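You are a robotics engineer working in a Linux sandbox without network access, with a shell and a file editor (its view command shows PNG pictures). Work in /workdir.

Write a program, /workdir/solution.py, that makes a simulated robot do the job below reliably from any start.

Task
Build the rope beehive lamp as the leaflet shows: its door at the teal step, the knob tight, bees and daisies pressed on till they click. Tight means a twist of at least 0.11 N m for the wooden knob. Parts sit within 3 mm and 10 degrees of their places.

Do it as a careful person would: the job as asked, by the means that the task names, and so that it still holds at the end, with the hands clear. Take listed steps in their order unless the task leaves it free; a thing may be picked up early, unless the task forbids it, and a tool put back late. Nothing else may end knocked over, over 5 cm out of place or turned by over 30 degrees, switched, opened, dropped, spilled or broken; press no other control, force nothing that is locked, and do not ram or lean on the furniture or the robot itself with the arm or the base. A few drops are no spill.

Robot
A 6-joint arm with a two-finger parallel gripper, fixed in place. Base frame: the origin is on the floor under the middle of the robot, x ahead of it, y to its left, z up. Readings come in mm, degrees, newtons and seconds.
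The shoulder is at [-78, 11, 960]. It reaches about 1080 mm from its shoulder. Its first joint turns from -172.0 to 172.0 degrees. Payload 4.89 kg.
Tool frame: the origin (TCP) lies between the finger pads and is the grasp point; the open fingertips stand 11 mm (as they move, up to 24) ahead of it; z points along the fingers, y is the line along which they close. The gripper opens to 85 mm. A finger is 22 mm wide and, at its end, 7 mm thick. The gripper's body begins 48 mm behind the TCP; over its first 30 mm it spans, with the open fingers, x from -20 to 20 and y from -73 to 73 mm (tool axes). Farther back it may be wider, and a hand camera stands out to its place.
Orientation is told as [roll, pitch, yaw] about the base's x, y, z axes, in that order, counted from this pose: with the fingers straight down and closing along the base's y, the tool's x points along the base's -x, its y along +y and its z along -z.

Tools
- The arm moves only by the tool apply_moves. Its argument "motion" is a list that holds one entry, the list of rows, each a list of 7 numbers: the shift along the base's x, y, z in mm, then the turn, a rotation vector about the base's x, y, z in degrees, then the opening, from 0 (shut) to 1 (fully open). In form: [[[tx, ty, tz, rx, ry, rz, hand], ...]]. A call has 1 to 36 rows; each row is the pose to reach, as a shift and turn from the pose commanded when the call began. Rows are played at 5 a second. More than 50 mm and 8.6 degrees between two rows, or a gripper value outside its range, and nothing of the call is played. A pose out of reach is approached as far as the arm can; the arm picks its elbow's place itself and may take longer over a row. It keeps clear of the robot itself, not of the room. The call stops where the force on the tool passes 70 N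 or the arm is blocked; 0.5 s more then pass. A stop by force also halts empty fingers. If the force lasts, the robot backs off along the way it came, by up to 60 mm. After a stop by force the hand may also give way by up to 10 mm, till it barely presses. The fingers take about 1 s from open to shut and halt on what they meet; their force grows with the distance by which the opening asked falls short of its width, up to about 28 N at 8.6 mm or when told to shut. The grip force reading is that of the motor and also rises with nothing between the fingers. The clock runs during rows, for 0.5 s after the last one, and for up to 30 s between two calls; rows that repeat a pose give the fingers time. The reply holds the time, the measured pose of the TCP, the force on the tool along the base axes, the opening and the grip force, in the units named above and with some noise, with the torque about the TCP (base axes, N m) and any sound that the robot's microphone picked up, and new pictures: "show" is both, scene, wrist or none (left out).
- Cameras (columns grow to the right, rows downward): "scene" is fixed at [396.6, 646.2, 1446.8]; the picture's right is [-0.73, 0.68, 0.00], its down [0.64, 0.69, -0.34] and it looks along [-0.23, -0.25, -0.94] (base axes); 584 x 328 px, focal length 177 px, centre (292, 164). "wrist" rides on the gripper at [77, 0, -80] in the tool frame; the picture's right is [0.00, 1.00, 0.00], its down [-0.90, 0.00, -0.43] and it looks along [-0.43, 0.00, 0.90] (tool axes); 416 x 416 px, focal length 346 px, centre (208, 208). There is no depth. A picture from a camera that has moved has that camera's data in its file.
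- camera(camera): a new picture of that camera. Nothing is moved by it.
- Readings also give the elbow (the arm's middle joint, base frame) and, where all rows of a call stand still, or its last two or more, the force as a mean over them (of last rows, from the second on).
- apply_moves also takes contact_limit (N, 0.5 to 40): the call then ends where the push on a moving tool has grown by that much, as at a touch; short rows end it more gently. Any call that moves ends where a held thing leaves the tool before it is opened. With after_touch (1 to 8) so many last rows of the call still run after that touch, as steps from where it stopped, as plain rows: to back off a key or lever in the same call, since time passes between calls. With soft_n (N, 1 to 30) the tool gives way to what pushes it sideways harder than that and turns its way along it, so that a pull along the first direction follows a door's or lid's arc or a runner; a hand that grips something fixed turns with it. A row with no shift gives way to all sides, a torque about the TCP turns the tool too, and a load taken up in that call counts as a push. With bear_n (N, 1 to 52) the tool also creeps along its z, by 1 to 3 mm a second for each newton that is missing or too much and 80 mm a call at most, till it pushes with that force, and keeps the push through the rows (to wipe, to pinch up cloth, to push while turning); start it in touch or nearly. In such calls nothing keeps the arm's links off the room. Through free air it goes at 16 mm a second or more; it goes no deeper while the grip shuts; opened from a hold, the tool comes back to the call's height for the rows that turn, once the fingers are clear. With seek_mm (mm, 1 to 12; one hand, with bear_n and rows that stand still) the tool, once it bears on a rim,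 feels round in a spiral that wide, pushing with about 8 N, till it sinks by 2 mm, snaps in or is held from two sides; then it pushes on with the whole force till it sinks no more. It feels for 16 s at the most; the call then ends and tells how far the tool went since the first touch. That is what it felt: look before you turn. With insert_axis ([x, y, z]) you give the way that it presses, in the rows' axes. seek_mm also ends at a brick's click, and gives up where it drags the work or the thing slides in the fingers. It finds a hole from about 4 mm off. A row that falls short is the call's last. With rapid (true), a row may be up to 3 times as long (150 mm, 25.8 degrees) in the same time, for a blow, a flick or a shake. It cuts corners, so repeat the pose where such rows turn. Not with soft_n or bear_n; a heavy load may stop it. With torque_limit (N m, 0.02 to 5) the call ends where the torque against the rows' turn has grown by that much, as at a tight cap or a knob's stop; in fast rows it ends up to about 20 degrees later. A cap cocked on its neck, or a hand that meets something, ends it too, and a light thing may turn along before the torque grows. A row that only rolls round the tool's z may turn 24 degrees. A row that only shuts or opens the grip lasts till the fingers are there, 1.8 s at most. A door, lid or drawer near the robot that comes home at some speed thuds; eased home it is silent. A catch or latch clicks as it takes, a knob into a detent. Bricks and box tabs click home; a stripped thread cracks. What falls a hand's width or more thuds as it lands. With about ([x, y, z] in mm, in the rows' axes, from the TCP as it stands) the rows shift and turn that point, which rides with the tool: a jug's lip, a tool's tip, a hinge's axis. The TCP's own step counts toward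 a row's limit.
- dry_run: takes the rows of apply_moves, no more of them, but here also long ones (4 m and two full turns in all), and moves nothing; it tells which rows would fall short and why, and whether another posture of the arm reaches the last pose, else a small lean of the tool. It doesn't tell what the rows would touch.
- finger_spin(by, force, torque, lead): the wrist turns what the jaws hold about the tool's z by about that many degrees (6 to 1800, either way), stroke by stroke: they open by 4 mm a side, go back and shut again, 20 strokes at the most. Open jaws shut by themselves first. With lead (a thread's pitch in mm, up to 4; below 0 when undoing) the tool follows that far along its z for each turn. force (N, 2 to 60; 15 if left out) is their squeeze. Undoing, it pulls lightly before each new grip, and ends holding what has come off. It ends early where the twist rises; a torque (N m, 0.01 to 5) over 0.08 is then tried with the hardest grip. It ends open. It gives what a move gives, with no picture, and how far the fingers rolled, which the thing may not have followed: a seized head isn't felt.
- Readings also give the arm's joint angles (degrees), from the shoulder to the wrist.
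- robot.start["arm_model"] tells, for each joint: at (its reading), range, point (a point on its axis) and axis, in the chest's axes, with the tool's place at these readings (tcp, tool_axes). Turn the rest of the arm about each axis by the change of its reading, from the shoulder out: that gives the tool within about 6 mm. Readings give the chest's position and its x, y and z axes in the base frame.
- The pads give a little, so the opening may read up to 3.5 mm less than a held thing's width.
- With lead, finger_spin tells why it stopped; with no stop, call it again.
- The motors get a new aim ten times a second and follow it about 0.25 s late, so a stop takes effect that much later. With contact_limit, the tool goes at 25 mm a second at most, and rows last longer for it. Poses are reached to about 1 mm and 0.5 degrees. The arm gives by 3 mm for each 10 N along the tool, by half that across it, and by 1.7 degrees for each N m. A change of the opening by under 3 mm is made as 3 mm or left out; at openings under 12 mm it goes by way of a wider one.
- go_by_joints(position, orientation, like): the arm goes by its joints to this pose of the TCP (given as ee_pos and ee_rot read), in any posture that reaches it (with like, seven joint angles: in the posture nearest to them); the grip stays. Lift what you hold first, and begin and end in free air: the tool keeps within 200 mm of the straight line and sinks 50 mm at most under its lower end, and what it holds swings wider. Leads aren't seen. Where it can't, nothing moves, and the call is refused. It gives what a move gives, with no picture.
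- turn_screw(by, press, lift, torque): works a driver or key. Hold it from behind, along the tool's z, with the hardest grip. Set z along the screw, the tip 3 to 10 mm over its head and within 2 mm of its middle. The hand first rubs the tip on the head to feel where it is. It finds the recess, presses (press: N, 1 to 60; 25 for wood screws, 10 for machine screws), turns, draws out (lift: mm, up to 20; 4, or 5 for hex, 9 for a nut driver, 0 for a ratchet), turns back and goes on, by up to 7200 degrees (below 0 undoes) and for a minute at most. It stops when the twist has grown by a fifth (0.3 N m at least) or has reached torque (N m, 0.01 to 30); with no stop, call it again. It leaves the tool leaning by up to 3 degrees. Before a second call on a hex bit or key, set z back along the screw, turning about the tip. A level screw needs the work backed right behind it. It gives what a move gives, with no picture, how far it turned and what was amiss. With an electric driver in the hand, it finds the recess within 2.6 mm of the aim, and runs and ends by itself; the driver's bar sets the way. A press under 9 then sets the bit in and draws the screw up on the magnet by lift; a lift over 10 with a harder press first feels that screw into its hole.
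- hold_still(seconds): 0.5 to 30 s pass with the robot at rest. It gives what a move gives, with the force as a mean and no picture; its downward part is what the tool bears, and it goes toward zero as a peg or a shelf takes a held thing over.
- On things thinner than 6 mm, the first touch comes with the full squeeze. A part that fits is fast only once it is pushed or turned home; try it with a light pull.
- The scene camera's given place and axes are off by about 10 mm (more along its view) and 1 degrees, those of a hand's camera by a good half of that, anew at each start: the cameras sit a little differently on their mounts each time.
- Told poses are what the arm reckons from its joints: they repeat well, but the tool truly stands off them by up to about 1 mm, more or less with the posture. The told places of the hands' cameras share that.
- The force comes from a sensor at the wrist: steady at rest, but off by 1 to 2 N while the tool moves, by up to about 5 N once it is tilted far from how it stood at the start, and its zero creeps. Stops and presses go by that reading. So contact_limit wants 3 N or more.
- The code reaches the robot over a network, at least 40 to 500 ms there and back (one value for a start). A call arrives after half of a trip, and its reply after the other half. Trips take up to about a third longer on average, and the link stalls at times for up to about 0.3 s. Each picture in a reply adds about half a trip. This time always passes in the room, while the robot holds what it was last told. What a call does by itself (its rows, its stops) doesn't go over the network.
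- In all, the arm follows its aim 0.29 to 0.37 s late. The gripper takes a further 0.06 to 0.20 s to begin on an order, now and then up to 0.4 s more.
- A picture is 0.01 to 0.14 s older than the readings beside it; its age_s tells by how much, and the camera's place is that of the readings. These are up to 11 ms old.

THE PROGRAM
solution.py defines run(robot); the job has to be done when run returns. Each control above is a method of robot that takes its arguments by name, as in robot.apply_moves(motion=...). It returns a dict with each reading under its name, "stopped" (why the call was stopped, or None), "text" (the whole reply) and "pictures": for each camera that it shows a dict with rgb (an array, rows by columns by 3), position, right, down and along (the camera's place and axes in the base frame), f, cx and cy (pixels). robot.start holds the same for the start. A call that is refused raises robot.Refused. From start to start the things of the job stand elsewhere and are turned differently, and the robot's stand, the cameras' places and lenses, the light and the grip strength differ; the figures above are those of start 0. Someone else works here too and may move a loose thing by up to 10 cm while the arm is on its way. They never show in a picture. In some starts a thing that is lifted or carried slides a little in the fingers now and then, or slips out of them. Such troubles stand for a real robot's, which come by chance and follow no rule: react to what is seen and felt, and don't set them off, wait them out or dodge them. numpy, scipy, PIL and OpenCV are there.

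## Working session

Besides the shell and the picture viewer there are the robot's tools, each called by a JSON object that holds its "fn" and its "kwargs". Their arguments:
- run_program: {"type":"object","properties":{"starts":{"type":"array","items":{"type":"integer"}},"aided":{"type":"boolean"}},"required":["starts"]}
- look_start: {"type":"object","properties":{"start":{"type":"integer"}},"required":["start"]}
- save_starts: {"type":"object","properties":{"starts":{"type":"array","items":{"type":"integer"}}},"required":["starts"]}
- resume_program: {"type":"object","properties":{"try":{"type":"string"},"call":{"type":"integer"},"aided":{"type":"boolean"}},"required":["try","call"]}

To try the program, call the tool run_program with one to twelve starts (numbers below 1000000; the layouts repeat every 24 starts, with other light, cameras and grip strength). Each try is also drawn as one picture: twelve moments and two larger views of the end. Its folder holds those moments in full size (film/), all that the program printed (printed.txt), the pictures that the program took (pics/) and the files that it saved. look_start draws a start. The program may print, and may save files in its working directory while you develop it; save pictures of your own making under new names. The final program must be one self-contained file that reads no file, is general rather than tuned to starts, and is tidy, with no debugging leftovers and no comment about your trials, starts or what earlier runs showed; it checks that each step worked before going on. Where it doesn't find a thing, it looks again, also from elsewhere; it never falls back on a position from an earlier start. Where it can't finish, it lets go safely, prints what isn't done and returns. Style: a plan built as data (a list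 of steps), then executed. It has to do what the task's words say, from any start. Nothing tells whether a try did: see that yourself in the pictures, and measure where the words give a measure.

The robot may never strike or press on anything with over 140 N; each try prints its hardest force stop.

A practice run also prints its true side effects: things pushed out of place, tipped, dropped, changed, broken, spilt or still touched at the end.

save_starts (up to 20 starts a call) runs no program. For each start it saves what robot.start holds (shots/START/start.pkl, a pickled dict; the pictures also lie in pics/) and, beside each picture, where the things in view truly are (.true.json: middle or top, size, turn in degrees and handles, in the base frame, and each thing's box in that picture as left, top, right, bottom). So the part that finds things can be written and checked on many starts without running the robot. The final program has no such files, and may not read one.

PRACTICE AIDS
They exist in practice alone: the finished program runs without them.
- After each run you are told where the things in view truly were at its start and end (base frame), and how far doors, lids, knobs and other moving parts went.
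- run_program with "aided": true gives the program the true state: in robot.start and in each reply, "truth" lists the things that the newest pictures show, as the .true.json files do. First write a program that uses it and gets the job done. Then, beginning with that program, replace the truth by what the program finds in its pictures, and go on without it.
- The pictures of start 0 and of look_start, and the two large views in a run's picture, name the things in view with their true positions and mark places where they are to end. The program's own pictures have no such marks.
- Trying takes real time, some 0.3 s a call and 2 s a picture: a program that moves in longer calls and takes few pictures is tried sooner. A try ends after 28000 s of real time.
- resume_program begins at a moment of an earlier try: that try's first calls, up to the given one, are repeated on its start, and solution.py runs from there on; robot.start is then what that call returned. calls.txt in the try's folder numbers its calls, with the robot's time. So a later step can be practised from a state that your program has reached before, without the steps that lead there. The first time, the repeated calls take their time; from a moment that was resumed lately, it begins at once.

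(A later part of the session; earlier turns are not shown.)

```bash
cd /workdir && sed -n 1420,1740p solution.py
```

```text
    """How far over its seat a part first meets the socket, pin or post."""
    if step.seat[:2] == (0, 0):
        return STUD_HEIGHT - step.seat[2]
    return SOCKET_DEPTH if step.kind is LIGHT else PIN_HEIGHT


def slide_of(step):
    """How far over its seat a coil must be let go, because the post would meet the gripper's palm."""
    if step.kind.family != "coil":
        return 0.0
    return max(0.0, STUD_HEIGHT + 3 - PALM_DEPTH - grasp_of(step.kind, 0, 0)[2, 3] - step.seat[2])


def ways_to_fit(step):
    """The ways to hold a step's part: (lean, heading in its frame, headings allowed in the base's frame)."""
    kind = step.kind
    if kind is LIGHT:
        inward = bearing(-np.array(step.seat))
        return [(10, heading, inward + np.arange(-30, 31, 10)) for heading in ANY_WAY]
    if kind is KNOB:
        return [(0, heading, ANY_WAY) for heading in ANY_WAY]
    return [(lean, heading, heading + np.arange(kind.symmetry) * 360 / kind.symmetry)
            for heading in grasp_headings(kind) for lean in (0, 8, -8)]


class Builder(Handler):
    """Carries out the plan's steps."""

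    def choose_grasp(self, step, part):
        """The cheapest way to grip a part and fit it: (its cost, cost of the grip alone, grasp, heading)."""
        kind = step.kind
        round_table, round_lamp = self.pillars(part), self.pillars(post=step.seat[:2] != (0, 0))
        open_hand, shut_hand = self.arm.hand_points(kind.gape), self.arm.hand_points(kind.width + 8)
        seat = raised(self.seat(step), slide_of(step))
        best, fitting = (np.inf, np.inf, None, None), {}
        for lean, heading, choices in ways_to_fit(step):
            grasp = grasp_of(kind, heading, lean)
            taking = self.cost(part.frame @ grasp, open_hand, round_table) + abs(lean)
            for choice in choices if taking < best[0] else ():
                key = (lean, round(choice) % 360)
                if key not in fitting:
                    outward = bearing(step.seat) - choice if any(step.seat[:2]) else 180
                    fitting[key] = (self.cost(seat @ grasp_of(kind, choice, lean), shut_hand, round_lamp)
                                    + 0.1 * abs(wrap(outward - 180)))
                if taking + fitting[key] < best[0]:
                    best = (taking + fitting[key], taking, grasp, choice)
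        return best

    def confirm(self, part):
        """Finds a part afresh from two sides, which tells it from its picture in the leaflet. Gives it, or None."""
        place, sightings = part.frame[:3, 3], []
        for heading in self.outward(place) + np.array([35, -35, 0]):
            self.travel(hand(place - 45 * towards(heading), heading), SURVEY_HEIGHT)
            for other in self.scan():
                if other.kind is part.kind and gap(other.frame, part.frame) < 25:
                    if any(gap(other.frame, earlier.frame) < 4 for earlier in sightings):
                        return other
                    sightings.append(other)
        return None

    def spot(self, step):
        """Finds the handiest loose part for this step."""
        for _ in range(6):
            if all(part.kind is not step.kind for part in self.loose):
                self.survey([step.kind])
            parts = [part for part in self.loose if part.kind is step.kind]
            if not parts:
                break
            part = min(parts, key=lambda part: self.choose_grasp(step, part)[0]
                       + 0.02 * gap(part.frame, self.seat(step)))
            self.lead, confirmed = part.frame[:3, 3], self.confirm(part)
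            if confirmed:
                return confirmed
            self.loose = [other for other in self.loose if other is not part]
        raise Trouble(f"no {step.kind.name} is to be seen")

    def take(self, step):
        """Finds a part for this step and grips it."""
        kind, arm = step.kind, self.arm
        part = self.spot(step)
        _, cost, grasp, heading = self.choose_grasp(step, part)
        if cost > CRAMPED:
            self.retrieve(kind, self.relocate(part))
            part = self.spot(step)
            _, cost, grasp, heading = self.choose_grasp(step, part)
        if grasp is None:
            raise Trouble(f"the {kind.name} is out of reach")
        self.failed.append(part.frame @ grasp)
        self.travel(part.frame @ grasp)
        arm.set_opening(kind.gape)
        arm.move(raised(part.frame @ grasp, kind.height + 10))
        frame, share = fit(arm.look(), OUTLINES[kind.family], part.frame)
        if share < 0.55:
            raise Trouble(f"the {kind.name} is not where it was")
        part.frame = flat(frame[:3, 3], yaw_of(frame if kind.symmetry else part.frame))
        self.close_on(part.frame @ grasp, kind.name, (kind.width,), kind.squeeze)
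        view = arm.look()
        centred = pose(-arm.tool[:3, 1] * (inv(arm.tool) @ part.frame)[1, 3]) @ part.frame
        frame, share = fit(view, close_outlines(kind), centred, (1, 0.5, 0.01, 0.01, 0.01, 10), (5, 3, 2))
        if share < 0.3:
            raise Trouble(f"the fingers missed the {kind.name}")
        self.failed.pop()
        self.loose.remove(part)
        frame = flat(frame[:3, 3], yaw_of(frame if kind.symmetry else part.frame))
        spare = heading - yaw_of(grasp @ inv(hand((0, 0, 0), 0)))
        self.held = Grip(kind, inv(arm.tool) @ frame @ flat((0, 0, 0), -spare), kind.gape)
        self.held.seen, self.lead = self.in_hand(view)[0], None

    def over_seat(self, step, height, offset=(0, 0)):
        """The tool pose that puts the held part this high over its seat."""
        return pose((*offset, height)) @ self.seat(step) @ inv(self.held.frame)

    def height_over_seat(self, step):
        return (inv(self.seat(step)) @ self.arm.tool @ self.held.frame)[2, 3]

    def in_hand(self, view):
        """The held part's pose in the tool's frame by this picture, and the share that confirms it."""
        held = self.held
        before = held.frame if held.seen is None else held.seen
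        slack = (5, 5, 5, 5, 5, 8 if held.kind.symmetry else 0.01)
        frame, share = fit(view, close_outlines(held.kind), view.tool @ before, slack, (12, 8, 5, 3, 2, 2))
        return inv(view.tool) @ frame, share

    def sight(self):
        """Measures the held part and the base in one picture; tells whether the base is where expected."""
        held, kind, view = self.held, self.held.kind, self.arm.look()
        seen, share = self.in_hand(view)
        slide = seen @ inv(held.seen)
        if share < 0.45:
            raise Trouble(f"the {kind.name} has shifted in the fingers")
        now, before = (view.project(carry(view.tool @ frame, (0, 0, kind.height / 2))) for frame in (seen, held.seen))
        tipped = tilt_of(slide) > (1.5 if kind.family == "coil" else 10)
        if tipped or apart(now, before) > 2.5 or abs(yaw_of(slide)) > 5:
            held.frame, held.seen = slide @ held.frame, seen
        frame = view.tool @ held.frame
        if kind.family == "coil":
            rope = turned([(ROPE_RADIUS + 2, 2), (ROPE_RADIUS + 2, 14)], (kind.radius - ROPE_RADIUS, 0))
            for angle in ANY_WAY:
                view.hide(carry(frame @ flat((0, 0, 0), angle), rope))
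            for half in ((kind.radius, 6), (12, 12)):
                view.hide(carry(frame, np.vstack([oblong(*half, z) for z in (0, COIL_HEIGHT)])))
        else:
            view.hide(carry(frame, body_of(kind)))
        return self.track_base(view, self.base)

    def line_up(self, step):
        """Brings the held part over its seat, following the base if that has been moved."""
        for _ in range(3):
            self.carry_to(self.over_seat(step, entry_of(step) + 12))
            if self.sight():
                return
            self.refind_base()
        raise Trouble("the base is not where it was")

    def touch_down(self, step, offset=(0, 0)):
        """Lowers the held part till it bears on something, after a miss from the top again. Gives its height."""
        arm, entry, floor = self.arm, entry_of(step), slide_of(step)
        offset = arm.aim[:2, :2] @ offset
        if self.height_over_seat(step) < entry + 8:
            self.ease_up(entry + 12 - self.height_over_seat(step))
            self.line_up(step)
        arm.move(self.over_seat(step, entry + 3, offset))
        if entry - floor < 25 or not arm.feel(self.over_seat(step, floor + 5, offset), 5, 3):
            arm.feel(self.over_seat(step, floor or -2.5, offset), 4, 1)
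        if floor + 2.8 < self.height_over_seat(step) < entry - 16:
            # A coil that is a little aslant binds on the post.
            arm.feel(raised(arm.aim, floor - self.height_over_seat(step)), 14, 2)
        return self.height_over_seat(step)

    def set_in(self, step):
        """Lowers a part into its socket or down the post, feeling for the way in."""
        for offset in SEARCH:
            if self.touch_down(step, offset) < slide_of(step) + 2.8:
                return self.let_go()
        raise Trouble(f"the {step.kind.name} does not go onto its seat")

    def press_on(self, step):
        """Finds the pin with the part's hole and presses till it clicks."""
        arm = self.arm
        arm.set_opening(0)
        arm.sounds = ""
        for _ in range(3):
            if self.touch_down(step) > 2.5:
                arm.play([arm.aim] * 5, bear_n=14, seek_mm=3.5)
            for _ in range(8):
                if "snap" in arm.sounds or not -3 < self.height_over_seat(step) < 4.5:
                    break
                arm.play([raised(arm.aim, -1.5)] * 3)
            if "snap" in arm.sounds:
                return self.let_go()
        raise Trouble(f"the {step.kind.name} does not click")

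    def screw_on(self, step):
        """Starts the knob on its thread, runs it down and tightens it."""
        arm = self.arm
        arm.set_opening(0)
        for offset in SEARCH:
            if self.touch_down(step, offset) < entry_of(step) + 1.5:
                arm.play([arm.aim @ pose(turn=(0, 0, angle)) for angle in (0, 0, 5, 10, 15, 20)], bear_n=5)
                self.held.frame = self.held.frame @ flat((0, 0, 0), 20)
                if arm.feel(raised(arm.aim, 5), 3.5, 1):
                    break
        else:
            raise Trouble("the knob does not catch on its thread")
        self.held = None
        for _ in range(8):
            stopped = arm.spin(by=900, lead=THREAD_PITCH, torque=0.05, force=20)["stopped"]
            if stopped and self.tighten():
                return
        raise Trouble("the knob does not come tight")

    def tighten(self):
        """Turns the knob on in small steps; tells whether the twist rose well past the one called for."""
        arm = self.arm
        arm.move(arm.aim @ pose(turn=(0, 0, -40)))
        zero = arm.twist()
        arm.set_opening(0)
        tight = False
        for stroke in range(24):
            arm.play([raised(arm.aim, -2.5 if stroke == 12 else 0) @ pose(turn=(0, 0, 3))] * 3)
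            tight = arm.reply["wrist_torque"][2] - zero > 1.5 * KNOB_TORQUE and arm.twist() - zero > 1.4 * KNOB_TORQUE
            if tight:
                break
        arm.set_opening(KNOB.gape)
        return tight

    def sits(self, step, frame):
        """Whether a part with this pose is in the step's seat."""
        miss = inv(self.seat(step)) @ frame
        turn = wrap(yaw_of(miss), 360 / step.kind.symmetry) if step.kind.symmetry else 0
        return np.hypot(*miss[:2, 3]) < 3 and -6 < miss[2, 3] < 3 and max(tilt_of(miss), abs(turn)) < 10

    def look_at_seat(self, step):
        """Finds the step's part in or over its seat, by a picture from here or else by closer study; or gives None."""
        view, seat, top = self.arm.look(), self.seat(step), step.seat[2] + step.kind.height + 3
        if step.kind.family == "coil" and top < POST_HEIGHT:
            view.hide(carry(self.base, np.vstack([oblong(5, 5, z) for z in (top, POST_HEIGHT)])))
        frame, share = fit(view, OUTLINES[step.kind.family], seat, (0.5, 0.5, 10, 1, 1, 10))
        if share > 0.5 and self.sits(step, frame):
            return Part(step.kind, frame)
        self.refind_base()
        parts = [self.examine(step.kind, raised(self.seat(step), height)[:3, 3])
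                 for height in np.arange(0, entry_of(step) + 20, 80)]
        return max(filter(None, parts), key=lambda part: part.merit, default=None)

    def inspect(self, step):
        """Draws the hand away and checks that the part sits in its place."""
        arm, kind = self.arm, step.kind
        arm.move(raised(arm.aim, max(kind.height, entry_of(step) - slide_of(step)) + 12))
        part = self.look_at_seat(step)
        if part is None or not self.sits(step, part.frame):
            self.hover(self.seat(step)[:3, 3])
            raise Trouble(f"the {kind.name} is not in its seat")

    def withdraw(self):
        """Sets down what the fingers still hold and raises the hand; gives the place where the part should be."""
        arm = self.arm
        place = arm.tool[:3, 3] if self.lead is None else self.lead
        try:
            if self.held is not None and arm.hold:
                self.ease_up(10)
                place = self.put_down()
        finally:
            self.held = None
            arm.set_opening(max(arm.opening + 9, 26))
            arm.move(arm.aim @ pose((0, 0, -25)), self.overhead(arm.aim))
        return place

    def recover(self, step):
        """Finds the step's part again after trouble; tells whether it has come to its seat nevertheless."""
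        place = self.withdraw()
        self.refind_base()
        seat = self.seat(step)[:3, 3]
        if apart(place, seat) < 25:
            self.hover(seat)
            part = self.look_at_seat(step)
            if part and step.action == "set_in" and self.sits(step, part.frame):
                return True
            if part and part.frame[2, 3] > seat[2] - 4:
                place = self.relocate(part)
        self.retrieve(step.kind, place)
        return False

    def complete(self, step):
        """Performs a step; after trouble it retrieves the part and begins anew."""
        for attempt in range(ATTEMPTS):
            try:
                if not (attempt and self.recover(step)):
                    self.take(step)
                    self.line_up(step)
                    getattr(self, step.action)(step)
                    self.inspect(step)
                return self.done.append(step)
            except Trouble as trouble:
                print(f"{step.name}: {trouble}")
        raise Trouble(f"the {step.name} could not be fitted")


def run(robot):
    builder = Builder(robot)
    try:
        builder.take_stock([step.kind for step in PLAN])
        for step in PLAN:
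            builder.complete(step)
        builder.open_up()
        builder.travel(next(builder.survey_poses()), SURVEY_HEIGHT)
        print("The lamp is built.")
    except Exception as trouble:
        print(f"Stopped: {trouble}. Not done:", ", ".join(step.name for step in PLAN if step not in builder.done))
        if builder.table is not None:
            with suppress(Trouble):
                builder.withdraw()
```

{"fn": "run_program", "kwargs": {"starts": [2000,2001,2002,2003,2004,2005], "aided": false}}

```text
start 2000: the program ran to its end; ended at 893 s after 388 calls; force stops 0; side effects: none; picture: runs/042_start2000/film.png
truly, at the start (base frame, mm): wood slice base middle [713.0, 300.0, 815.0], turned -90.0 degrees; battery tea light middle [471.0, 473.0, 756.0], turned -14.0 degrees; battery tea light middle [551.0, 335.0, 756.0], turned -98.0 degrees; door rope coil middle [549.0, 652.0, 748.0], turned 41.0 degrees; door rope coil middle [567.0, -107.0, 748.0], turned -3.0 degrees; wide rope coil middle [718.0, 645.0, 748.0], turned -6.0 degrees; broad rope coil middle [749.0, -58.0, 748.0], turned 82.0 degrees; middle rope coil middle [745.0, 495.0, 748.0], turned -69.0 degrees; narrow rope coil middle [773.0, 76.0, 748.0], turned -79.0 degrees; top rope coil middle [625.0, 463.0, 748.0], turned -72.0 degrees; wooden knob middle [602.0, 112.0, 753.0], turned -5.0 degrees; resin bee middle [486.0, 402.0, 747.0], turned 129.0 degrees; resin bee middle [564.0, 241.0, 747.0], turned 43.0 degrees; wooden daisy middle [541.0, 505.0, 747.0], turned 78.0 degrees; wooden daisy middle [487.0, 121.0, 747.0], turned -134.0 degrees
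truly, at the end (base frame, mm): wood slice base middle [712.0, 299.0, 815.0], turned -90.0 degrees; battery tea light middle [683.0, 299.0, 783.0], turned -44.0 degrees; door rope coil middle [714.0, 299.0, 780.0], turned -90.0 degrees; door rope coil middle [714.0, 299.0, 795.0], turned -90.0 degrees; wide rope coil middle [712.0, 299.0, 811.0], turned 89.0 degrees; broad rope coil middle [712.0, 299.0, 826.0], turned 90.0 degrees; middle rope coil middle [712.0, 299.0, 842.0], turned 90.0 degrees; narrow rope coil middle [712.0, 299.0, 857.0], turned -90.0 degrees; top rope coil middle [712.0, 299.0, 873.0], turned -90.0 degrees; wooden knob middle [712.0, 299.0, 895.0], turned -4.0 degrees; resin bee middle [768.0, 232.0, 849.0], turned -90.0 degrees; resin bee middle [700.0, 213.0, 824.0], turned -90.0 degrees; resin bee middle [700.0, 385.0, 809.0], turned -90.0 degrees; wooden daisy middle [644.0, 353.0, 780.0], turned 16.0 degrees; wooden daisy middle [643.0, 246.0, 780.0], turned -90.0 degrees
front tea light: the tea light is not where it was
The lamp is built.

start 2001: the program ran to its end; ended at 897 s after 389 calls; force stops 0; side effects: none; picture: runs/042_start2001/film.png
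truly, at the start (base frame, mm): wood slice base middle [398.0, 610.0, 815.0], turned -45.0 degrees; battery tea light middle [449.0, 357.0, 756.0], turned -150.0 degrees; battery tea light middle [178.0, 492.0, 756.0], turned 75.0 degrees; door rope coil middle [104.0, 751.0, 748.0], turned -51.0 degrees; door rope coil middle [570.0, 209.0, 748.0], turned 69.0 degrees; wide rope coil middle [221.0, 900.0, 748.0], turned -138.0 degrees; broad rope coil middle [690.0, 445.0, 748.0], turned -129.0 degrees; middle rope coil middle [303.0, 776.0, 748.0], turned -15.0 degrees; narrow rope coil middle [568.0, 515.0, 748.0], turned -127.0 degrees; top rope coil middle [156.0, 593.0, 748.0], turned 19.0 degrees; wooden knob middle [485.0, 455.0, 753.0], turned 86.0 degrees; resin bee middle [398.0, 375.0, 747.0], turned 45.0 degrees; wooden daisy middle [231.0, 553.0, 747.0], turned 33.0 degrees; wooden daisy middle [555.0, 405.0, 747.0], turned 95.0 degrees
truly, at the end (base frame, mm): wood slice base middle [398.0, 610.0, 815.0], turned -45.0 degrees; battery tea light middle [377.0, 590.0, 783.0], turned 60.0 degrees; door rope coil middle [399.0, 611.0, 780.0], turned -45.0 degrees; door rope coil middle [399.0, 611.0, 795.0], turned -47.0 degrees; wide rope coil middle [398.0, 610.0, 811.0], turned -46.0 degrees; broad rope coil middle [398.0, 611.0, 826.0], turned -46.0 degrees; middle rope coil middle [398.0, 611.0, 842.0], turned 134.0 degrees; narrow rope coil middle [398.0, 610.0, 857.0], turned -45.0 degrees; top rope coil middle [399.0, 610.0, 873.0], turned -45.0 degrees; wooden knob middle [398.0, 610.0, 895.0], turned 71.0 degrees; resin bee middle [329.0, 663.0, 809.0], turned -45.0 degrees; resin bee middle [485.0, 602.0, 849.0], turned -40.0 degrees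; resin bee middle [450.0, 541.0, 824.0], turned -45.0 degrees; wooden daisy middle [312.0, 601.0, 780.0], turned -5.0 degrees; wooden daisy middle [387.0, 524.0, 780.0], turned 99.0 degrees
broad coil (layer 4): the broad coil is not where it was
The lamp is built.

start 2002: the program ran to its end; ended at 930 s after 412 calls; force stops 0; side effects: none; picture: runs/042_start2002/film.png
truly, at the start (base frame, mm): wood slice base middle [713.0, 350.0, 815.0], turned -90.0 degrees; battery tea light middle [657.0, 500.0, 756.0], turned -6.0 degrees; battery tea light middle [662.0, 135.0, 756.0], turned -55.0 degrees; door rope coil middle [551.0, 681.0, 748.0], turned -85.0 degrees; door rope coil middle [584.0, 2.0, 748.0], turned -83.0 degrees; wide rope coil middle [733.0, 675.0, 748.0], turned -70.0 degrees; broad rope coil middle [749.0, 35.0, 748.0], turned 171.0 degrees; middle rope coil middle [763.0, 535.0, 748.0], turned -60.0 degrees; narrow rope coil middle [770.0, 176.0, 748.0], turned -84.0 degrees; top rope coil middle [547.0, 452.0, 748.0], turned 74.0 degrees; wooden knob middle [693.0, 187.0, 753.0], turned -104.0 degrees; resin bee middle [531.0, 353.0, 747.0], turned -97.0 degrees; resin bee middle [495.0, 144.0, 747.0], turned 135.0 degrees; wooden daisy middle [475.0, 322.0, 747.0], turned -83.0 degrees; wooden daisy middle [626.0, 194.0, 747.0], turned -88.0 degrees
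truly, at the end (base frame, mm): wood slice base middle [713.0, 351.0, 815.0], turned -90.0 degrees; battery tea light middle [683.0, 350.0, 783.0], turned -21.0 degrees; door rope coil middle [714.0, 351.0, 795.0], turned -90.0 degrees; door rope coil middle [714.0, 351.0, 780.0], turned -90.0 degrees; wide rope coil middle [713.0, 351.0, 811.0], turned -90.0 degrees; broad rope coil middle [713.0, 350.0, 826.0], turned -90.0 degrees; middle rope coil middle [713.0, 350.0, 842.0], turned 90.0 degrees; narrow rope coil middle [713.0, 350.0, 857.0], turned -91.0 degrees; top rope coil middle [713.0, 350.0, 873.0], turned 90.0 degrees; wooden knob middle [713.0, 351.0, 895.0], turned -119.0 degrees; resin bee middle [701.0, 437.0, 809.0], turned -90.0 degrees; resin bee middle [700.0, 264.0, 824.0], turned -90.0 degrees; resin bee middle [769.0, 284.0, 849.0], turned -90.0 degrees; wooden daisy middle [645.0, 404.0, 780.0], turned -163.0 degrees; wooden daisy middle [644.0, 297.0, 780.0], turned -54.0 degrees
The lamp is built.

start 2003: the program ran to its end; ended at 980 s after 412 calls; force stops 0; side effects: none; picture: runs/042_start2003/film.png
truly, at the start (base frame, mm): wood slice base middle [327.0, 610.0, 815.0], turned -45.0 degrees; battery tea light middle [82.0, 519.0, 756.0], turned -118.0 degrees; battery tea light middle [48.0, 601.0, 756.0], turned -152.0 degrees; door rope coil middle [-14.0, 739.0, 748.0], turned -147.0 degrees; door rope coil middle [468.0, 262.0, 748.0], turned 131.0 degrees; wide rope coil middle [112.0, 854.0, 748.0], turned -25.0 degrees; broad rope coil middle [651.0, 368.0, 748.0], turned -162.0 degrees; middle rope coil middle [232.0, 776.0, 748.0], turned -15.0 degrees; narrow rope coil middle [491.0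, 496.0, 748.0], turned -142.0 degrees; top rope coil middle [119.0, 634.0, 748.0], turned -62.0 degrees; wooden knob middle [354.0, 324.0, 753.0], turned 29.0 degrees; resin bee middle [173.0, 514.0, 747.0], turned -147.0 degrees; resin bee middle [297.0, 362.0, 747.0], turned -41.0 degrees; resin bee middle [246.0, 393.0, 747.0], turned -105.0 degrees; wooden daisy middle [140.0, 462.0, 747.0], turned -87.0 degrees; wooden daisy middle [345.0, 400.0, 747.0], turned 151.0 degrees
truly, at the end (base frame, mm): wood slice base middle [329.0, 612.0, 815.0], turned -45.0 degrees; battery tea light middle [308.0, 591.0, 783.0], turned -179.0 degrees; door rope coil middle [331.0, 613.0, 780.0], turned -45.0 degrees; door rope coil middle [330.0, 614.0, 795.0], turned -45.0 degrees; wide rope coil middle [329.0, 612.0, 811.0], turned 135.0 degrees; broad rope coil middle [329.0, 613.0, 826.0], turned -45.0 degrees; middle rope coil middle [329.0, 613.0, 842.0], turned 135.0 degrees; narrow rope coil middle [330.0, 612.0, 857.0], turned -45.0 degrees; top rope coil middle [329.0, 613.0, 873.0], turned -45.0 degrees; wooden knob middle [329.0, 612.0, 895.0], turned 57.0 degrees; resin bee middle [416.0, 605.0, 849.0], turned -45.0 degrees; resin bee middle [260.0, 665.0, 809.0], turned -50.0 degrees; resin bee middle [381.0, 543.0, 824.0], turned -46.0 degrees; wooden daisy middle [243.0, 602.0, 780.0], turned -117.0 degrees; wooden daisy middle [318.0, 526.0, 780.0], turned 171.0 degrees
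wide coil (layer 3): the wide coil is not where it was
The lamp is built.

start 2004: the program ran to its end; ended at 947 s after 418 calls; force stops 0; side effects: none; picture: runs/042_start2004/film.png
truly, at the start (base frame, mm): wood slice base middle [398.0, 610.0, 815.0], turned -45.0 degrees; battery tea light middle [263.0, 459.0, 756.0], turned 88.0 degrees; battery tea light middle [298.0, 398.0, 756.0], turned -17.0 degrees; door rope coil middle [53.0, 765.0, 748.0], turned 26.0 degrees; door rope coil middle [533.0, 205.0, 748.0], turned 49.0 degrees; wide rope coil middle [260.0, 959.0, 748.0], turned 122.0 degrees; broad rope coil middle [759.0, 511.0, 748.0], turned -155.0 degrees; middle rope coil middle [281.0, 760.0, 748.0], turned -10.0 degrees; narrow rope coil middle [587.0, 467.0, 748.0], turned -26.0 degrees; top rope coil middle [155.0, 654.0, 748.0], turned 96.0 degrees; wooden knob middle [614.0, 366.0, 753.0], turned -124.0 degrees; resin bee middle [332.0, 474.0, 747.0], turned 47.0 degrees; resin bee middle [359.0, 412.0, 747.0], turned 55.0 degrees; resin bee middle [487.0, 375.0, 747.0], turned -153.0 degrees; wooden daisy middle [184.0, 544.0, 747.0], turned -25.0 degrees; wooden daisy middle [441.0, 431.0, 747.0], turned 2.0 degrees
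truly, at the end (base frame, mm): wood slice base middle [398.0, 610.0, 815.0], turned -45.0 degrees; battery tea light middle [377.0, 589.0, 783.0], turned -17.0 degrees; door rope coil middle [399.0, 611.0, 780.0], turned -45.0 degrees; door rope coil middle [399.0, 612.0, 795.0], turned -45.0 degrees; wide rope coil middle [398.0, 610.0, 811.0], turned -44.0 degrees; broad rope coil middle [399.0, 610.0, 826.0], turned -45.0 degrees; middle rope coil middle [398.0, 610.0, 842.0], turned 135.0 degrees; narrow rope coil middle [398.0, 610.0, 857.0], turned -46.0 degrees; top rope coil middle [398.0, 610.0, 873.0], turned 136.0 degrees; wooden knob middle [398.0, 610.0, 895.0], turned -109.0 degrees; resin bee middle [329.0, 662.0, 809.0], turned -45.0 degrees; resin bee middle [485.0, 602.0, 849.0], turned -45.0 degrees; resin bee middle [450.0, 540.0, 824.0], turned -45.0 degrees; wooden daisy middle [312.0, 600.0, 780.0], turned -44.0 degrees; wooden daisy middle [387.0, 524.0, 780.0], turned -10.0 degrees
wide coil (layer 3): the part slipped out of the fingers
The lamp is built.

start 2005: the program ran to its end; ended at 915 s after 383 calls; force stops 0; side effects: none; picture: runs/042_start2005/film.png
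truly, at the start (base frame, mm): wood slice base middle [396.0, 672.0, 815.0], turned -45.0 degrees; battery tea light middle [98.0, 684.0, 756.0], turned 131.0 degrees; battery tea light middle [223.0, 548.0, 756.0], turned -145.0 degrees; door rope coil middle [58.0, 795.0, 748.0], turned -34.0 degrees; door rope coil middle [560.0, 342.0, 748.0], turned 80.0 degrees; wide rope coil middle [183.0, 968.0, 748.0], turned 98.0 degrees; broad rope coil middle [771.0, 564.0, 748.0], turned 89.0 degrees; middle rope coil middle [303.0, 847.0, 748.0], turned -15.0 degrees; narrow rope coil middle [549.0, 581.0, 748.0], turned -57.0 degrees; top rope coil middle [225.0, 760.0, 748.0], turned -57.0 degrees; wooden knob middle [457.0, 527.0, 753.0], turned -118.0 degrees; resin bee middle [276.0, 504.0, 747.0], turned -146.0 degrees; resin bee middle [395.0, 466.0, 747.0], turned 46.0 degrees; resin bee middle [348.0, 480.0, 747.0], turned -132.0 degrees; wooden daisy middle [145.0, 629.0, 747.0], turned -89.0 degrees; wooden daisy middle [454.0, 453.0, 747.0], turned -44.0 degrees
truly, at the end (base frame, mm): wood slice base middle [396.0, 673.0, 815.0], turned -46.0 degrees; battery tea light middle [374.0, 652.0, 783.0], turned 100.0 degrees; door rope coil middle [396.0, 674.0, 795.0], turned -46.0 degrees; door rope coil middle [397.0, 673.0, 780.0], turned -46.0 degrees; wide rope coil middle [396.0, 673.0, 811.0], turned 134.0 degrees; broad rope coil middle [395.0, 673.0, 826.0], turned 134.0 degrees; middle rope coil middle [396.0, 672.0, 842.0], turned 135.0 degrees; narrow rope coil middle [396.0, 672.0, 857.0], turned -46.0 degrees; top rope coil middle [395.0, 673.0, 873.0], turned -46.0 degrees; wooden knob middle [396.0, 673.0, 895.0], turned -112.0 degrees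; resin bee middle [482.0, 664.0, 849.0], turned -45.0 degrees; resin bee middle [327.0, 726.0, 809.0], turned -45.0 degrees; resin bee middle [447.0, 603.0, 824.0], turned -45.0 degrees; wooden daisy middle [309.0, 663.0, 780.0], turned -119.0 degrees; wooden daisy middle [384.0, 586.0, 780.0], turned -46.0 degrees
The lamp is built.
```

View /workdir/runs/042_start2004/film.png

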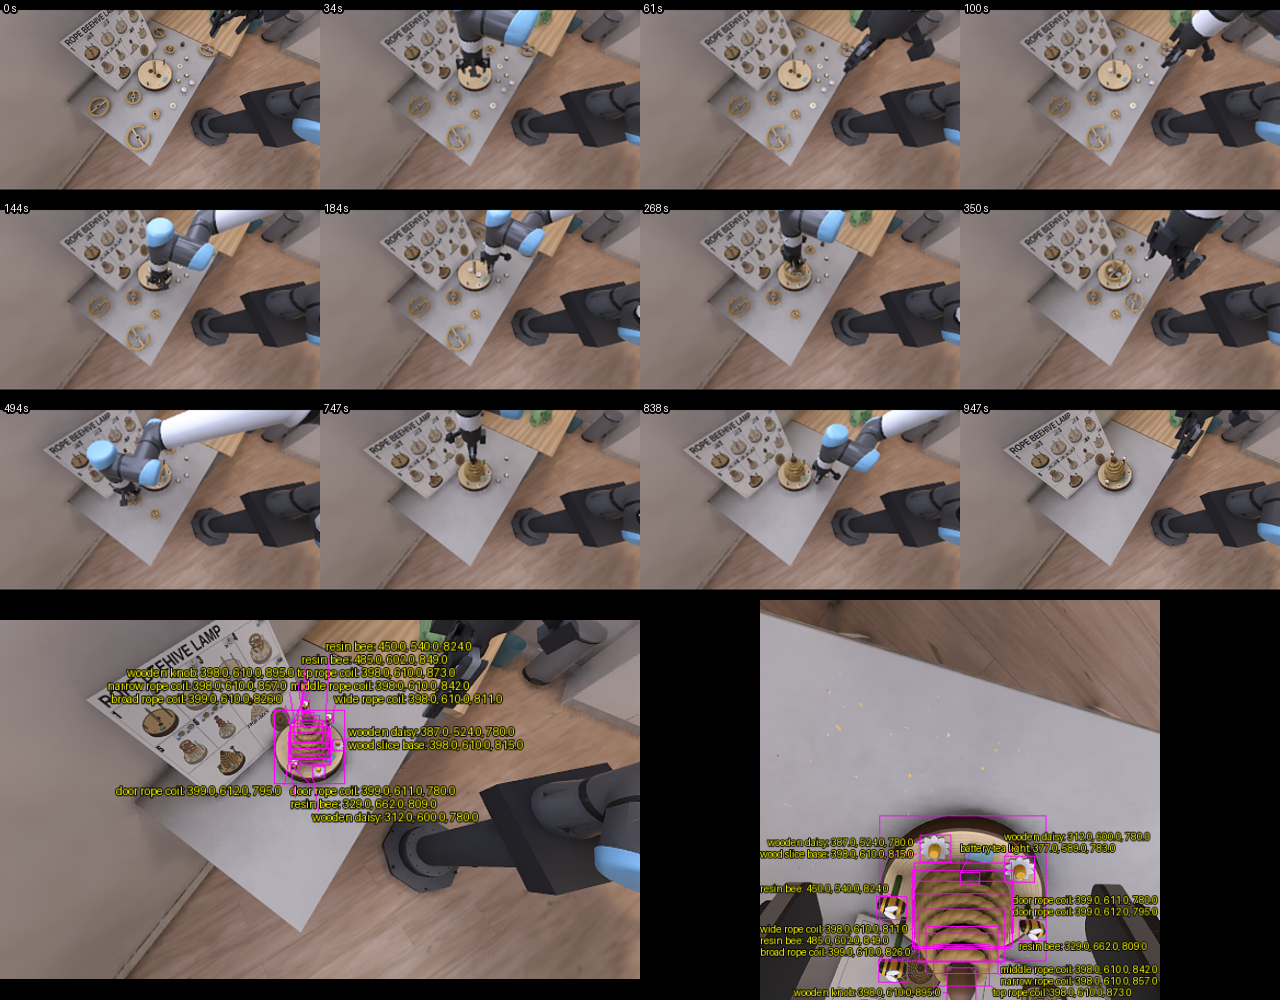

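```bash
cd /workdir && ls runs/042_start2004 && ls runs/042_start2004/film && ls runs/042_start2004/pics | wc -l && ls runs/042_start2004/pics | head -8 && cat runs/042_start2004/printed.txt | head -20 && sed -n 1,12p runs/042_start2004/calls.txt | cut -c1-250 && grep -n -i "spin\|hold_still" runs/042_start2004/calls.txt | cut -c1-300
```

```text
calls.txt
film
film.png
pics
printed.txt
solution.py
00_0s.png
01_34s.png
02_61s.png
03_100s.png
04_144s.png
05_184s.png
06_268s.png
07_350s.png
08_494s.png
09_747s.png
10_838s.png
11_947s.png
244
000_scene.json
000_scene.png
000_wrist.json
000_wrist.png
003_scene.json
003_scene.png
005_wrist.json
005_wrist.png
wide coil (layer 3): the part slipped out of the fingers
The lamp is built.
1 1.3 s apply_moves
2 2.6 s apply_moves
3 2.6 s camera
4 7.1 s apply_moves
5 7.2 s camera
6 9.4 s apply_moves
7 9.4 s camera
8 11.6 s apply_moves
9 11.6 s camera
10 14.6 s apply_moves
11 14.6 s camera
12 17.8 s apply_moves
321:321 685.5 s finger_spin
322:322 747.1 s finger_spin
323:323 795.3 s finger_spin
325:325 798.6 s hold_still
326:326 799.7 s hold_still
327:327 800.8 s hold_still
337:337 814.1 s hold_still
338:338 815.1 s hold_still
339:339 816.2 s hold_still
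341:341 818.5 s hold_still
342:342 819.6 s hold_still
343:343 820.7 s hold_still
```

{"fn": "run_program", "kwargs": {"starts": [2006,2007,2008,2009,2010,2011], "aided": false}}

```text
start 2006: the program ran to its end; ended at 888 s after 382 calls; force stops 0; side effects: none; picture: runs/043_start2006/film.png
truly, at the start (base frame, mm): wood slice base middle [363.0, 646.0, 815.0], turned -45.0 degrees; battery tea light middle [72.0, 664.0, 756.0], turned 147.0 degrees; battery tea light middle [260.0, 508.0, 756.0], turned -67.0 degrees; door rope coil middle [27.0, 756.0, 748.0], turned -47.0 degrees; door rope coil middle [487.0, 318.0, 748.0], turned 81.0 degrees; wide rope coil middle [221.0, 974.0, 748.0], turned -26.0 degrees; broad rope coil middle [687.0, 507.0, 748.0], turned 69.0 degrees; middle rope coil middle [267.0, 812.0, 748.0], turned -15.0 degrees; narrow rope coil middle [530.0, 556.0, 748.0], turned -120.0 degrees; top rope coil middle [152.0, 698.0, 748.0], turned 35.0 degrees; wooden knob middle [417.0, 469.0, 753.0], turned -32.0 degrees; resin bee middle [202.0, 590.0, 747.0], turned 79.0 degrees; resin bee middle [193.0, 509.0, 747.0], turned 53.0 degrees; resin bee middle [344.0, 362.0, 747.0], turned -42.0 degrees; wooden daisy middle [109.0, 618.0, 747.0], turned 94.0 degrees; wooden daisy middle [306.0, 447.0, 747.0], turned -6.0 degrees
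truly, at the end (base frame, mm): wood slice base middle [361.0, 647.0, 815.0], turned -45.0 degrees; battery tea light middle [341.0, 626.0, 783.0], turned 117.0 degrees; door rope coil middle [362.0, 648.0, 795.0], turned -46.0 degrees; door rope coil middle [362.0, 647.0, 780.0], turned -46.0 degrees; wide rope coil middle [361.0, 647.0, 811.0], turned 134.0 degrees; broad rope coil middle [362.0, 647.0, 826.0], turned 135.0 degrees; middle rope coil middle [361.0, 647.0, 842.0], turned 135.0 degrees; narrow rope coil middle [362.0, 647.0, 857.0], turned -45.0 degrees; top rope coil middle [361.0, 647.0, 873.0], turned 135.0 degrees; wooden knob middle [361.0, 647.0, 895.0], turned -25.0 degrees; resin bee middle [448.0, 638.0, 849.0], turned -45.0 degrees; resin bee middle [292.0, 699.0, 809.0], turned -44.0 degrees; resin bee middle [413.0, 577.0, 824.0], turned -45.0 degrees; wooden daisy middle [350.0, 560.0, 780.0], turned 98.0 degrees; wooden daisy middle [275.0, 637.0, 780.0], turned -81.0 degrees
The lamp is built.

start 2007: the program ran to its end; ended at 1150 s after 450 calls; force stops 0; side effects: none; picture: runs/043_start2007/film.png
truly, at the start (base frame, mm): wood slice base middle [713.0, 300.0, 815.0], turned -90.0 degrees; battery tea light middle [571.0, 41.0, 756.0], turned -179.0 degrees; battery tea light middle [500.0, 104.0, 756.0], turned 8.0 degrees; door rope coil middle [563.0, 604.0, 748.0], turned 86.0 degrees; door rope coil middle [633.0, -74.0, 748.0], turned -67.0 degrees; wide rope coil middle [770.0, 635.0, 748.0], turned 85.0 degrees; broad rope coil middle [812.0, -36.0, 748.0], turned -8.0 degrees; middle rope coil middle [755.0, 485.0, 748.0], turned 80.0 degrees; narrow rope coil middle [772.0, 92.0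, 748.0], turned -74.0 degrees; top rope coil middle [534.0, 409.0, 748.0], turned 78.0 degrees; wooden knob middle [668.0, 76.0, 753.0], turned 95.0 degrees; resin bee middle [546.0, 260.0, 747.0], turned -114.0 degrees; resin bee middle [545.0, 163.0, 747.0], turned -160.0 degrees; wooden daisy middle [480.0, 266.0, 747.0], turned 30.0 degrees; wooden daisy middle [485.0, 173.0, 747.0], turned 115.0 degrees
truly, at the end (base frame, mm): wood slice base middle [713.0, 299.0, 815.0], turned -90.0 degrees; battery tea light middle [683.0, 299.0, 783.0], turned 7.0 degrees; door rope coil middle [714.0, 300.0, 795.0], turned -90.0 degrees; door rope coil middle [715.0, 299.0, 780.0], turned -90.0 degrees; wide rope coil middle [713.0, 299.0, 811.0], turned 88.0 degrees; broad rope coil middle [713.0, 299.0, 826.0], turned 90.0 degrees; middle rope coil middle [713.0, 299.0, 842.0], turned -90.0 degrees; narrow rope coil middle [713.0, 299.0, 857.0], turned -90.0 degrees; top rope coil middle [713.0, 299.0, 873.0], turned 90.0 degrees; wooden knob middle [713.0, 299.0, 895.0], turned 68.0 degrees; resin bee middle [701.0, 386.0, 809.0], turned -90.0 degrees; resin bee middle [701.0, 213.0, 824.0], turned -91.0 degrees; resin bee middle [769.0, 233.0, 849.0], turned -89.0 degrees; wooden daisy middle [645.0, 353.0, 780.0], turned -19.0 degrees; wooden daisy middle [644.0, 246.0, 780.0], turned 164.0 degrees
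door coil (layer 1): the door coil is not where it was
The lamp is built.

start 2008: the program ran to its end; ended at 935 s after 363 calls; force stops 0; side effects: none; picture: runs/043_start2008/film.png
truly, at the start (base frame, mm): wood slice base middle [631.0, 231.0, 815.0], turned 86.0 degrees; battery tea light middle [484.0, 451.0, 756.0], turned -162.0 degrees; battery tea light middle [497.0, 45.0, 756.0], turned 84.0 degrees; door rope coil middle [478.0, 585.0, 748.0], turned 71.0 degrees; door rope coil middle [496.0, -85.0, 748.0], turned -7.0 degrees; wide rope coil middle [665.0, 605.0, 748.0], turned -58.0 degrees; broad rope coil middle [759.0, -161.0, 748.0], turned 3.0 degrees; middle rope coil middle [706.0, 426.0, 748.0], turned -71.0 degrees; narrow rope coil middle [737.0, -33.0, 748.0], turned -180.0 degrees; top rope coil middle [588.0, 419.0, 748.0], turned -41.0 degrees; wooden knob middle [550.0, 52.0, 753.0], turned -10.0 degrees; resin bee middle [446.0, 273.0, 747.0], turned -129.0 degrees; resin bee middle [462.0, 208.0, 747.0], turned 124.0 degrees; resin bee middle [450.0, 115.0, 747.0], turned 94.0 degrees; wooden daisy middle [508.0, 394.0, 747.0], turned 85.0 degrees; wooden daisy middle [638.0, -71.0, 747.0], turned 109.0 degrees
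truly, at the end (base frame, mm): wood slice base middle [630.0, 232.0, 815.0], turned 86.0 degrees; door rope coil middle [629.0, 232.0, 795.0], turned 85.0 degrees; door rope coil middle [628.0, 232.0, 780.0], turned 86.0 degrees; wide rope coil middle [630.0, 232.0, 811.0], turned 85.0 degrees; broad rope coil middle [630.0, 232.0, 826.0], turned 86.0 degrees; middle rope coil middle [630.0, 232.0, 842.0], turned 85.0 degrees; narrow rope coil middle [630.0, 232.0, 857.0], turned -95.0 degrees; top rope coil middle [630.0, 232.0, 873.0], turned -95.0 degrees; wooden knob middle [630.0, 232.0, 895.0], turned -12.0 degrees; resin bee middle [649.0, 317.0, 824.0], turned 85.0 degrees; resin bee middle [580.0, 303.0, 849.0], turned 84.0 degrees; resin bee middle [636.0, 145.0, 809.0], turned 85.0 degrees; wooden daisy middle [694.0, 173.0, 780.0], turned -130.0 degrees
The lamp is built.

start 2009: the program ran to its end; ended at 925 s after 393 calls; force stops 0; side effects: none; picture: runs/043_start2009/film.png
truly, at the start (base frame, mm): wood slice base middle [327.0, 681.0, 815.0], turned -45.0 degrees; battery tea light middle [175.0, 587.0, 756.0], turned -160.0 degrees; door rope coil middle [-2.0, 825.0, 748.0], turned -38.0 degrees; door rope coil middle [471.0, 344.0, 748.0], turned 24.0 degrees; wide rope coil middle [112.0, 940.0, 748.0], turned 49.0 degrees; broad rope coil middle [624.0, 459.0, 748.0], turned 57.0 degrees; middle rope coil middle [217.0, 837.0, 748.0], turned -14.0 degrees; narrow rope coil middle [467.0, 571.0, 748.0], turned -33.0 degrees; top rope coil middle [104.0, 733.0, 748.0], turned 76.0 degrees; wooden knob middle [370.0, 412.0, 753.0], turned 26.0 degrees; resin bee middle [244.0, 449.0, 747.0], turned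 83.0 degrees; resin bee middle [316.0, 437.0, 747.0], turned 107.0 degrees; resin bee middle [285.0, 485.0, 747.0], turned 78.0 degrees; wooden daisy middle [41.0, 678.0, 747.0], turned -129.0 degrees; wooden daisy middle [204.0, 529.0, 747.0], turned 71.0 degrees
truly, at the end (base frame, mm): wood slice base middle [327.0, 681.0, 815.0], turned -45.0 degrees; battery tea light middle [306.0, 660.0, 783.0], turned -33.0 degrees; door rope coil middle [329.0, 682.0, 795.0], turned -44.0 degrees; door rope coil middle [329.0, 682.0, 780.0], turned -46.0 degrees; wide rope coil middle [327.0, 681.0, 811.0], turned 135.0 degrees; broad rope coil middle [327.0, 681.0, 826.0], turned 135.0 degrees; middle rope coil middle [327.0, 681.0, 842.0], turned 137.0 degrees; narrow rope coil middle [327.0, 681.0, 857.0], turned -45.0 degrees; top rope coil middle [327.0, 682.0, 873.0], turned 135.0 degrees; wooden knob middle [327.0, 681.0, 895.0], turned 41.0 degrees; resin bee middle [414.0, 673.0, 849.0], turned -45.0 degrees; resin bee middle [380.0, 612.0, 824.0], turned -45.0 degrees; resin bee middle [258.0, 733.0, 809.0], turned -45.0 degrees; wooden daisy middle [317.0, 595.0, 780.0], turned -116.0 degrees; wooden daisy middle [241.0, 671.0, 780.0], turned -9.0 degrees
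The lamp is built.

start 2010: the program ran to its end; ended at 888 s after 390 calls; force stops 0; side effects: none; picture: runs/043_start2010/film.png
truly, at the start (base frame, mm): wood slice base middle [715.0, 232.0, 815.0], turned -89.0 degrees; battery tea light middle [579.0, 463.0, 756.0], turned -155.0 degrees; battery tea light middle [553.0, 235.0, 756.0], turned 49.0 degrees; door rope coil middle [523.0, 573.0, 748.0], turned 4.0 degrees; door rope coil middle [528.0, -65.0, 748.0], turned -174.0 degrees; wide rope coil middle [744.0, 605.0, 748.0], turned 8.0 degrees; broad rope coil middle [918.0, -69.0, 748.0], turned 52.0 degrees; middle rope coil middle [761.0, 435.0, 748.0], turned -61.0 degrees; narrow rope coil middle [767.0, 64.0, 748.0], turned -93.0 degrees; top rope coil middle [543.0, 336.0, 748.0], turned 164.0 degrees; wooden knob middle [569.0, 136.0, 753.0], turned 34.0 degrees; resin bee middle [499.0, 208.0, 747.0], turned 28.0 degrees; resin bee middle [542.0, 53.0, 747.0], turned 35.0 degrees; wooden daisy middle [501.0, 425.0, 747.0], turned -141.0 degrees
truly, at the end (base frame, mm): wood slice base middle [714.0, 233.0, 815.0], turned -89.0 degrees; battery tea light middle [684.0, 233.0, 783.0], turned -154.0 degrees; door rope coil middle [716.0, 233.0, 795.0], turned -89.0 degrees; door rope coil middle [716.0, 233.0, 780.0], turned -89.0 degrees; wide rope coil middle [714.0, 233.0, 811.0], turned 91.0 degrees; broad rope coil middle [714.0, 233.0, 826.0], turned 90.0 degrees; middle rope coil middle [714.0, 233.0, 842.0], turned 91.0 degrees; narrow rope coil middle [714.0, 233.0, 857.0], turned -89.0 degrees; top rope coil middle [714.0, 233.0, 873.0], turned 91.0 degrees; wooden knob middle [714.0, 233.0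, 895.0], turned 49.0 degrees; resin bee middle [701.0, 319.0, 809.0], turned -89.0 degrees; resin bee middle [703.0, 147.0, 824.0], turned -90.0 degrees; resin bee middle [771.0, 167.0, 849.0], turned -90.0 degrees; wooden daisy middle [645.0, 286.0, 780.0], turned 161.0 degrees; wooden daisy middle [646.0, 179.0, 780.0], turned 19.0 degrees
left daisy: the daisy is not where it was
The lamp is built.

start 2011: the program ran to its end; ended at 830 s after 364 calls; force stops 0; side effects: none; picture: runs/043_start2011/film.png
truly, at the start (base frame, mm): wood slice base middle [713.0, 250.0, 815.0], turned -90.0 degrees; battery tea light middle [560.0, 290.0, 756.0], turned 136.0 degrees; battery tea light middle [616.0, 404.0, 756.0], turned 102.0 degrees; door rope coil middle [539.0, 579.0, 748.0], turned -94.0 degrees; door rope coil middle [633.0, -117.0, 748.0], turned -154.0 degrees; wide rope coil middle [719.0, 616.0, 748.0], turned -126.0 degrees; broad rope coil middle [819.0, -85.0, 748.0], turned -93.0 degrees; middle rope coil middle [726.0, 428.0, 748.0], turned -84.0 degrees; narrow rope coil middle [733.0, 68.0, 748.0], turned -100.0 degrees; top rope coil middle [546.0, 436.0, 748.0], turned -74.0 degrees; wooden knob middle [604.0, 92.0, 753.0], turned -92.0 degrees; resin bee middle [533.0, 207.0, 747.0], turned -127.0 degrees; resin bee middle [516.0, 155.0, 747.0], turned -5.0 degrees; resin bee middle [538.0, 76.0, 747.0], turned 39.0 degrees; wooden daisy middle [493.0, 353.0, 747.0], turned 123.0 degrees; wooden daisy middle [636.0, 5.0, 747.0], turned -83.0 degrees
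truly, at the end (base frame, mm): wood slice base middle [713.0, 250.0, 815.0], turned -90.0 degrees; battery tea light middle [682.0, 250.0, 783.0], turned 87.0 degrees; door rope coil middle [715.0, 250.0, 795.0], turned -89.0 degrees; door rope coil middle [714.0, 250.0, 780.0], turned -90.0 degrees; wide rope coil middle [713.0, 250.0, 811.0], turned -90.0 degrees; broad rope coil middle [713.0, 250.0, 826.0], turned -90.0 degrees; middle rope coil middle [713.0, 250.0, 842.0], turned 90.0 degrees; narrow rope coil middle [713.0, 250.0, 857.0], turned -90.0 degrees; top rope coil middle [713.0, 250.0, 873.0], turned -90.0 degrees; wooden knob middle [713.0, 250.0, 895.0], turned -91.0 degrees; resin bee middle [700.0, 164.0, 824.0], turned -90.0 degrees; resin bee middle [700.0, 336.0, 809.0], turned -90.0 degrees; resin bee middle [768.0, 183.0, 849.0], turned -90.0 degrees; wooden daisy middle [644.0, 304.0, 780.0], turned 53.0 degrees; wooden daisy middle [644.0, 197.0, 780.0], turned -54.0 degrees
The lamp is built.
```

```bash
cd /workdir && cat runs/042_start2004/pics/005_wrist.json | head -40; sed -n 40,140p runs/042_start2004/calls.txt | awk '{printf "%s:%s:%s ", $1,$2,substr($4,1,3)}'
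```

```text
{"position": [317.4, 466.7, 1119.2], "right": [-0.875, 0.4842, -0.003], "down": [0.4357, 0.7901, 0.4312], "along": [0.2112, 0.376, -0.9023], "f": 346.2, "cx": 208.0, "cy": 208.0, "age_s": 0.094}40:67.3:app 41:67.4:cam 42:70.7:app 43:72.4:app 44:72.5:cam 45:77.9:app 46:81.2:app 47:81.2:cam 48:82.7:app 49:85.7:app 50:87.2:app 51:88.5:app 52:88.6:cam 53:93.5:app 54:93.6:cam 55:97.1:app 56:97.2:cam 57:99.9:app 58:101.4:app 59:103.3:app 60:103.3:cam 61:106.9:app 62:108.6:app 63:108.6:cam 64:112.6:app 65:112.7:cam 66:114.0:app 67:117.0:app 68:118.5:app 69:119.8:app 70:119.9:cam 71:124.1:app 72:124.2:cam 73:127.8:app 74:127.9:cam 75:130.4:app 76:131.9:app 77:133.8:app 78:133.9:cam 79:136.4:app 80:138.3:app 81:138.4:cam 82:141.6:app 83:141.6:cam 84:143.2:app 85:144.5:app 86:147.4:app 87:148.7:app 88:150.0:app 89:151.3:app 90:152.6:app 91:154.7:app 92:156.0:app 93:156.1:cam 94:160.0:app 95:160.1:cam 96:163.5:app 97:163.6:cam 98:167.6:app 99:169.1:app 100:171.0:app 101:171.1:cam 102:173.6:app 103:175.5:app 104:175.6:cam 105:178.5:app 106:178.6:cam 107:180.2:app 108:181.5:app 109:184.2:app 110:185.6:app 111:186.8:app 112:188.1:app 113:189.4:app 114:191.5:app 115:192.8:app 116:192.9:cam 117:196.4:app 118:196.5:cam 119:200.0:app 120:200.1:cam 121:202.7:app 122:204.2:app 123:206.1:app 124:206.2:cam 125:208.7:app 126:210.4:app 127:210.4:cam 128:217.0:app 129:217.1:cam 130:218.5:app 131:224.6:app 132:226.7:app 133:228.2:app 134:229.7:app 135:229.7:cam 136:233.7:app 137:233.7:cam 138:237.3:app 139:237.3:cam 140:242.1:app 
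```

```bash
cd /workdir && cat > dev/sheet.py <<'EOF'
"""Contact sheet: for each try, the hand camera's picture of the base with lights and daisies, seats marked."""
import sys, glob, json, re
import numpy as np, cv2
def load(f):
    j=json.load(open(f)); return j
def proj(j,p):
    d=np.array(p)-j['position']; z=d@np.array(j['along'])
    return np.array([j['cx']+j['f']*d@np.array(j['right'])/z, j['cy']+j['f']*d@np.array(j['down'])/z])
tiles=[]
for spec in sys.argv[2:]:
    s,x,y,yaw=spec.split(','); x,y,yaw=float(x),float(y),np.radians(float(yaw))
    d=sorted(glob.glob(f'runs/*_start{s}'))[-1]
    R=np.array([[np.cos(yaw),-np.sin(yaw)],[np.sin(yaw),np.cos(yaw)]])
    w=lambda a,b,z:[*(R@[a,b]+[x,y]),772+z]
    best=None
    for f in sorted(glob.glob(d+'/pics/*_wrist.json')):
        j=load(f); n=int(re.findall(r'(\d+)_wrist',f)[0])
        if n<30: continue
        px=[proj(j,w(0,sy,20)) for sy in (30,-30)]
        if not all((p>25).all() and (p<390).all() for p in px): continue
        img=cv2.imread(f.replace('.json','.png'))
        sc=[]
        for sy in (30,-30):
            ring=[proj(j,w(10*np.cos(a),sy+10*np.sin(a),14.5)) for a in np.arange(0,6.28,.5)]
            c=np.array([img[int(p[1]),int(p[0])] for p in ring],float)
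            sc.append(np.mean(c[:,0]/(c[:,2]+1)*(c[:,0]>110)))
        score=min(sc)-0.0003*(j['position'][2]-950)+0.0003*n
        if best is None or score>best[0]: best=(score,f,j,img,n)
    _,f,j,img,n=best
    c=proj(j,w(0,0,15)); r=int(j['f']*75/np.linalg.norm(np.array(w(0,0,15))-j['position']))
    k=320/(2*r); M=np.array([[k,0,160-k*c[0]],[0,k,160-k*c[1]]])
    t=cv2.warpAffine(img,M,(320,320),flags=cv2.INTER_CUBIC)
    cv2.putText(t,f'{s} call {n}',(4,16),0,.55,(0,0,255),2); tiles.append(t)
while len(tiles)%4: tiles.append(tiles[0]*0)
cv2.imwrite(sys.argv[1],np.vstack([np.hstack(tiles[i:i+4]) for i in range(0,len(tiles),4)]))
EOF
python3 dev/sheet.py /tmp/lights.png 2000,712,299,-90 2001,398,610,-45 2002,713,351,-90 2003,329,612,-45 2004,398,610,-45 2005,396,673,-46 2006,361,647,-45 2007,713,299,-90 2008,630,232,86 2009,327,681,-45 2010,714,233,-89 2011,713,250,-90
```

```text
(no output)
```

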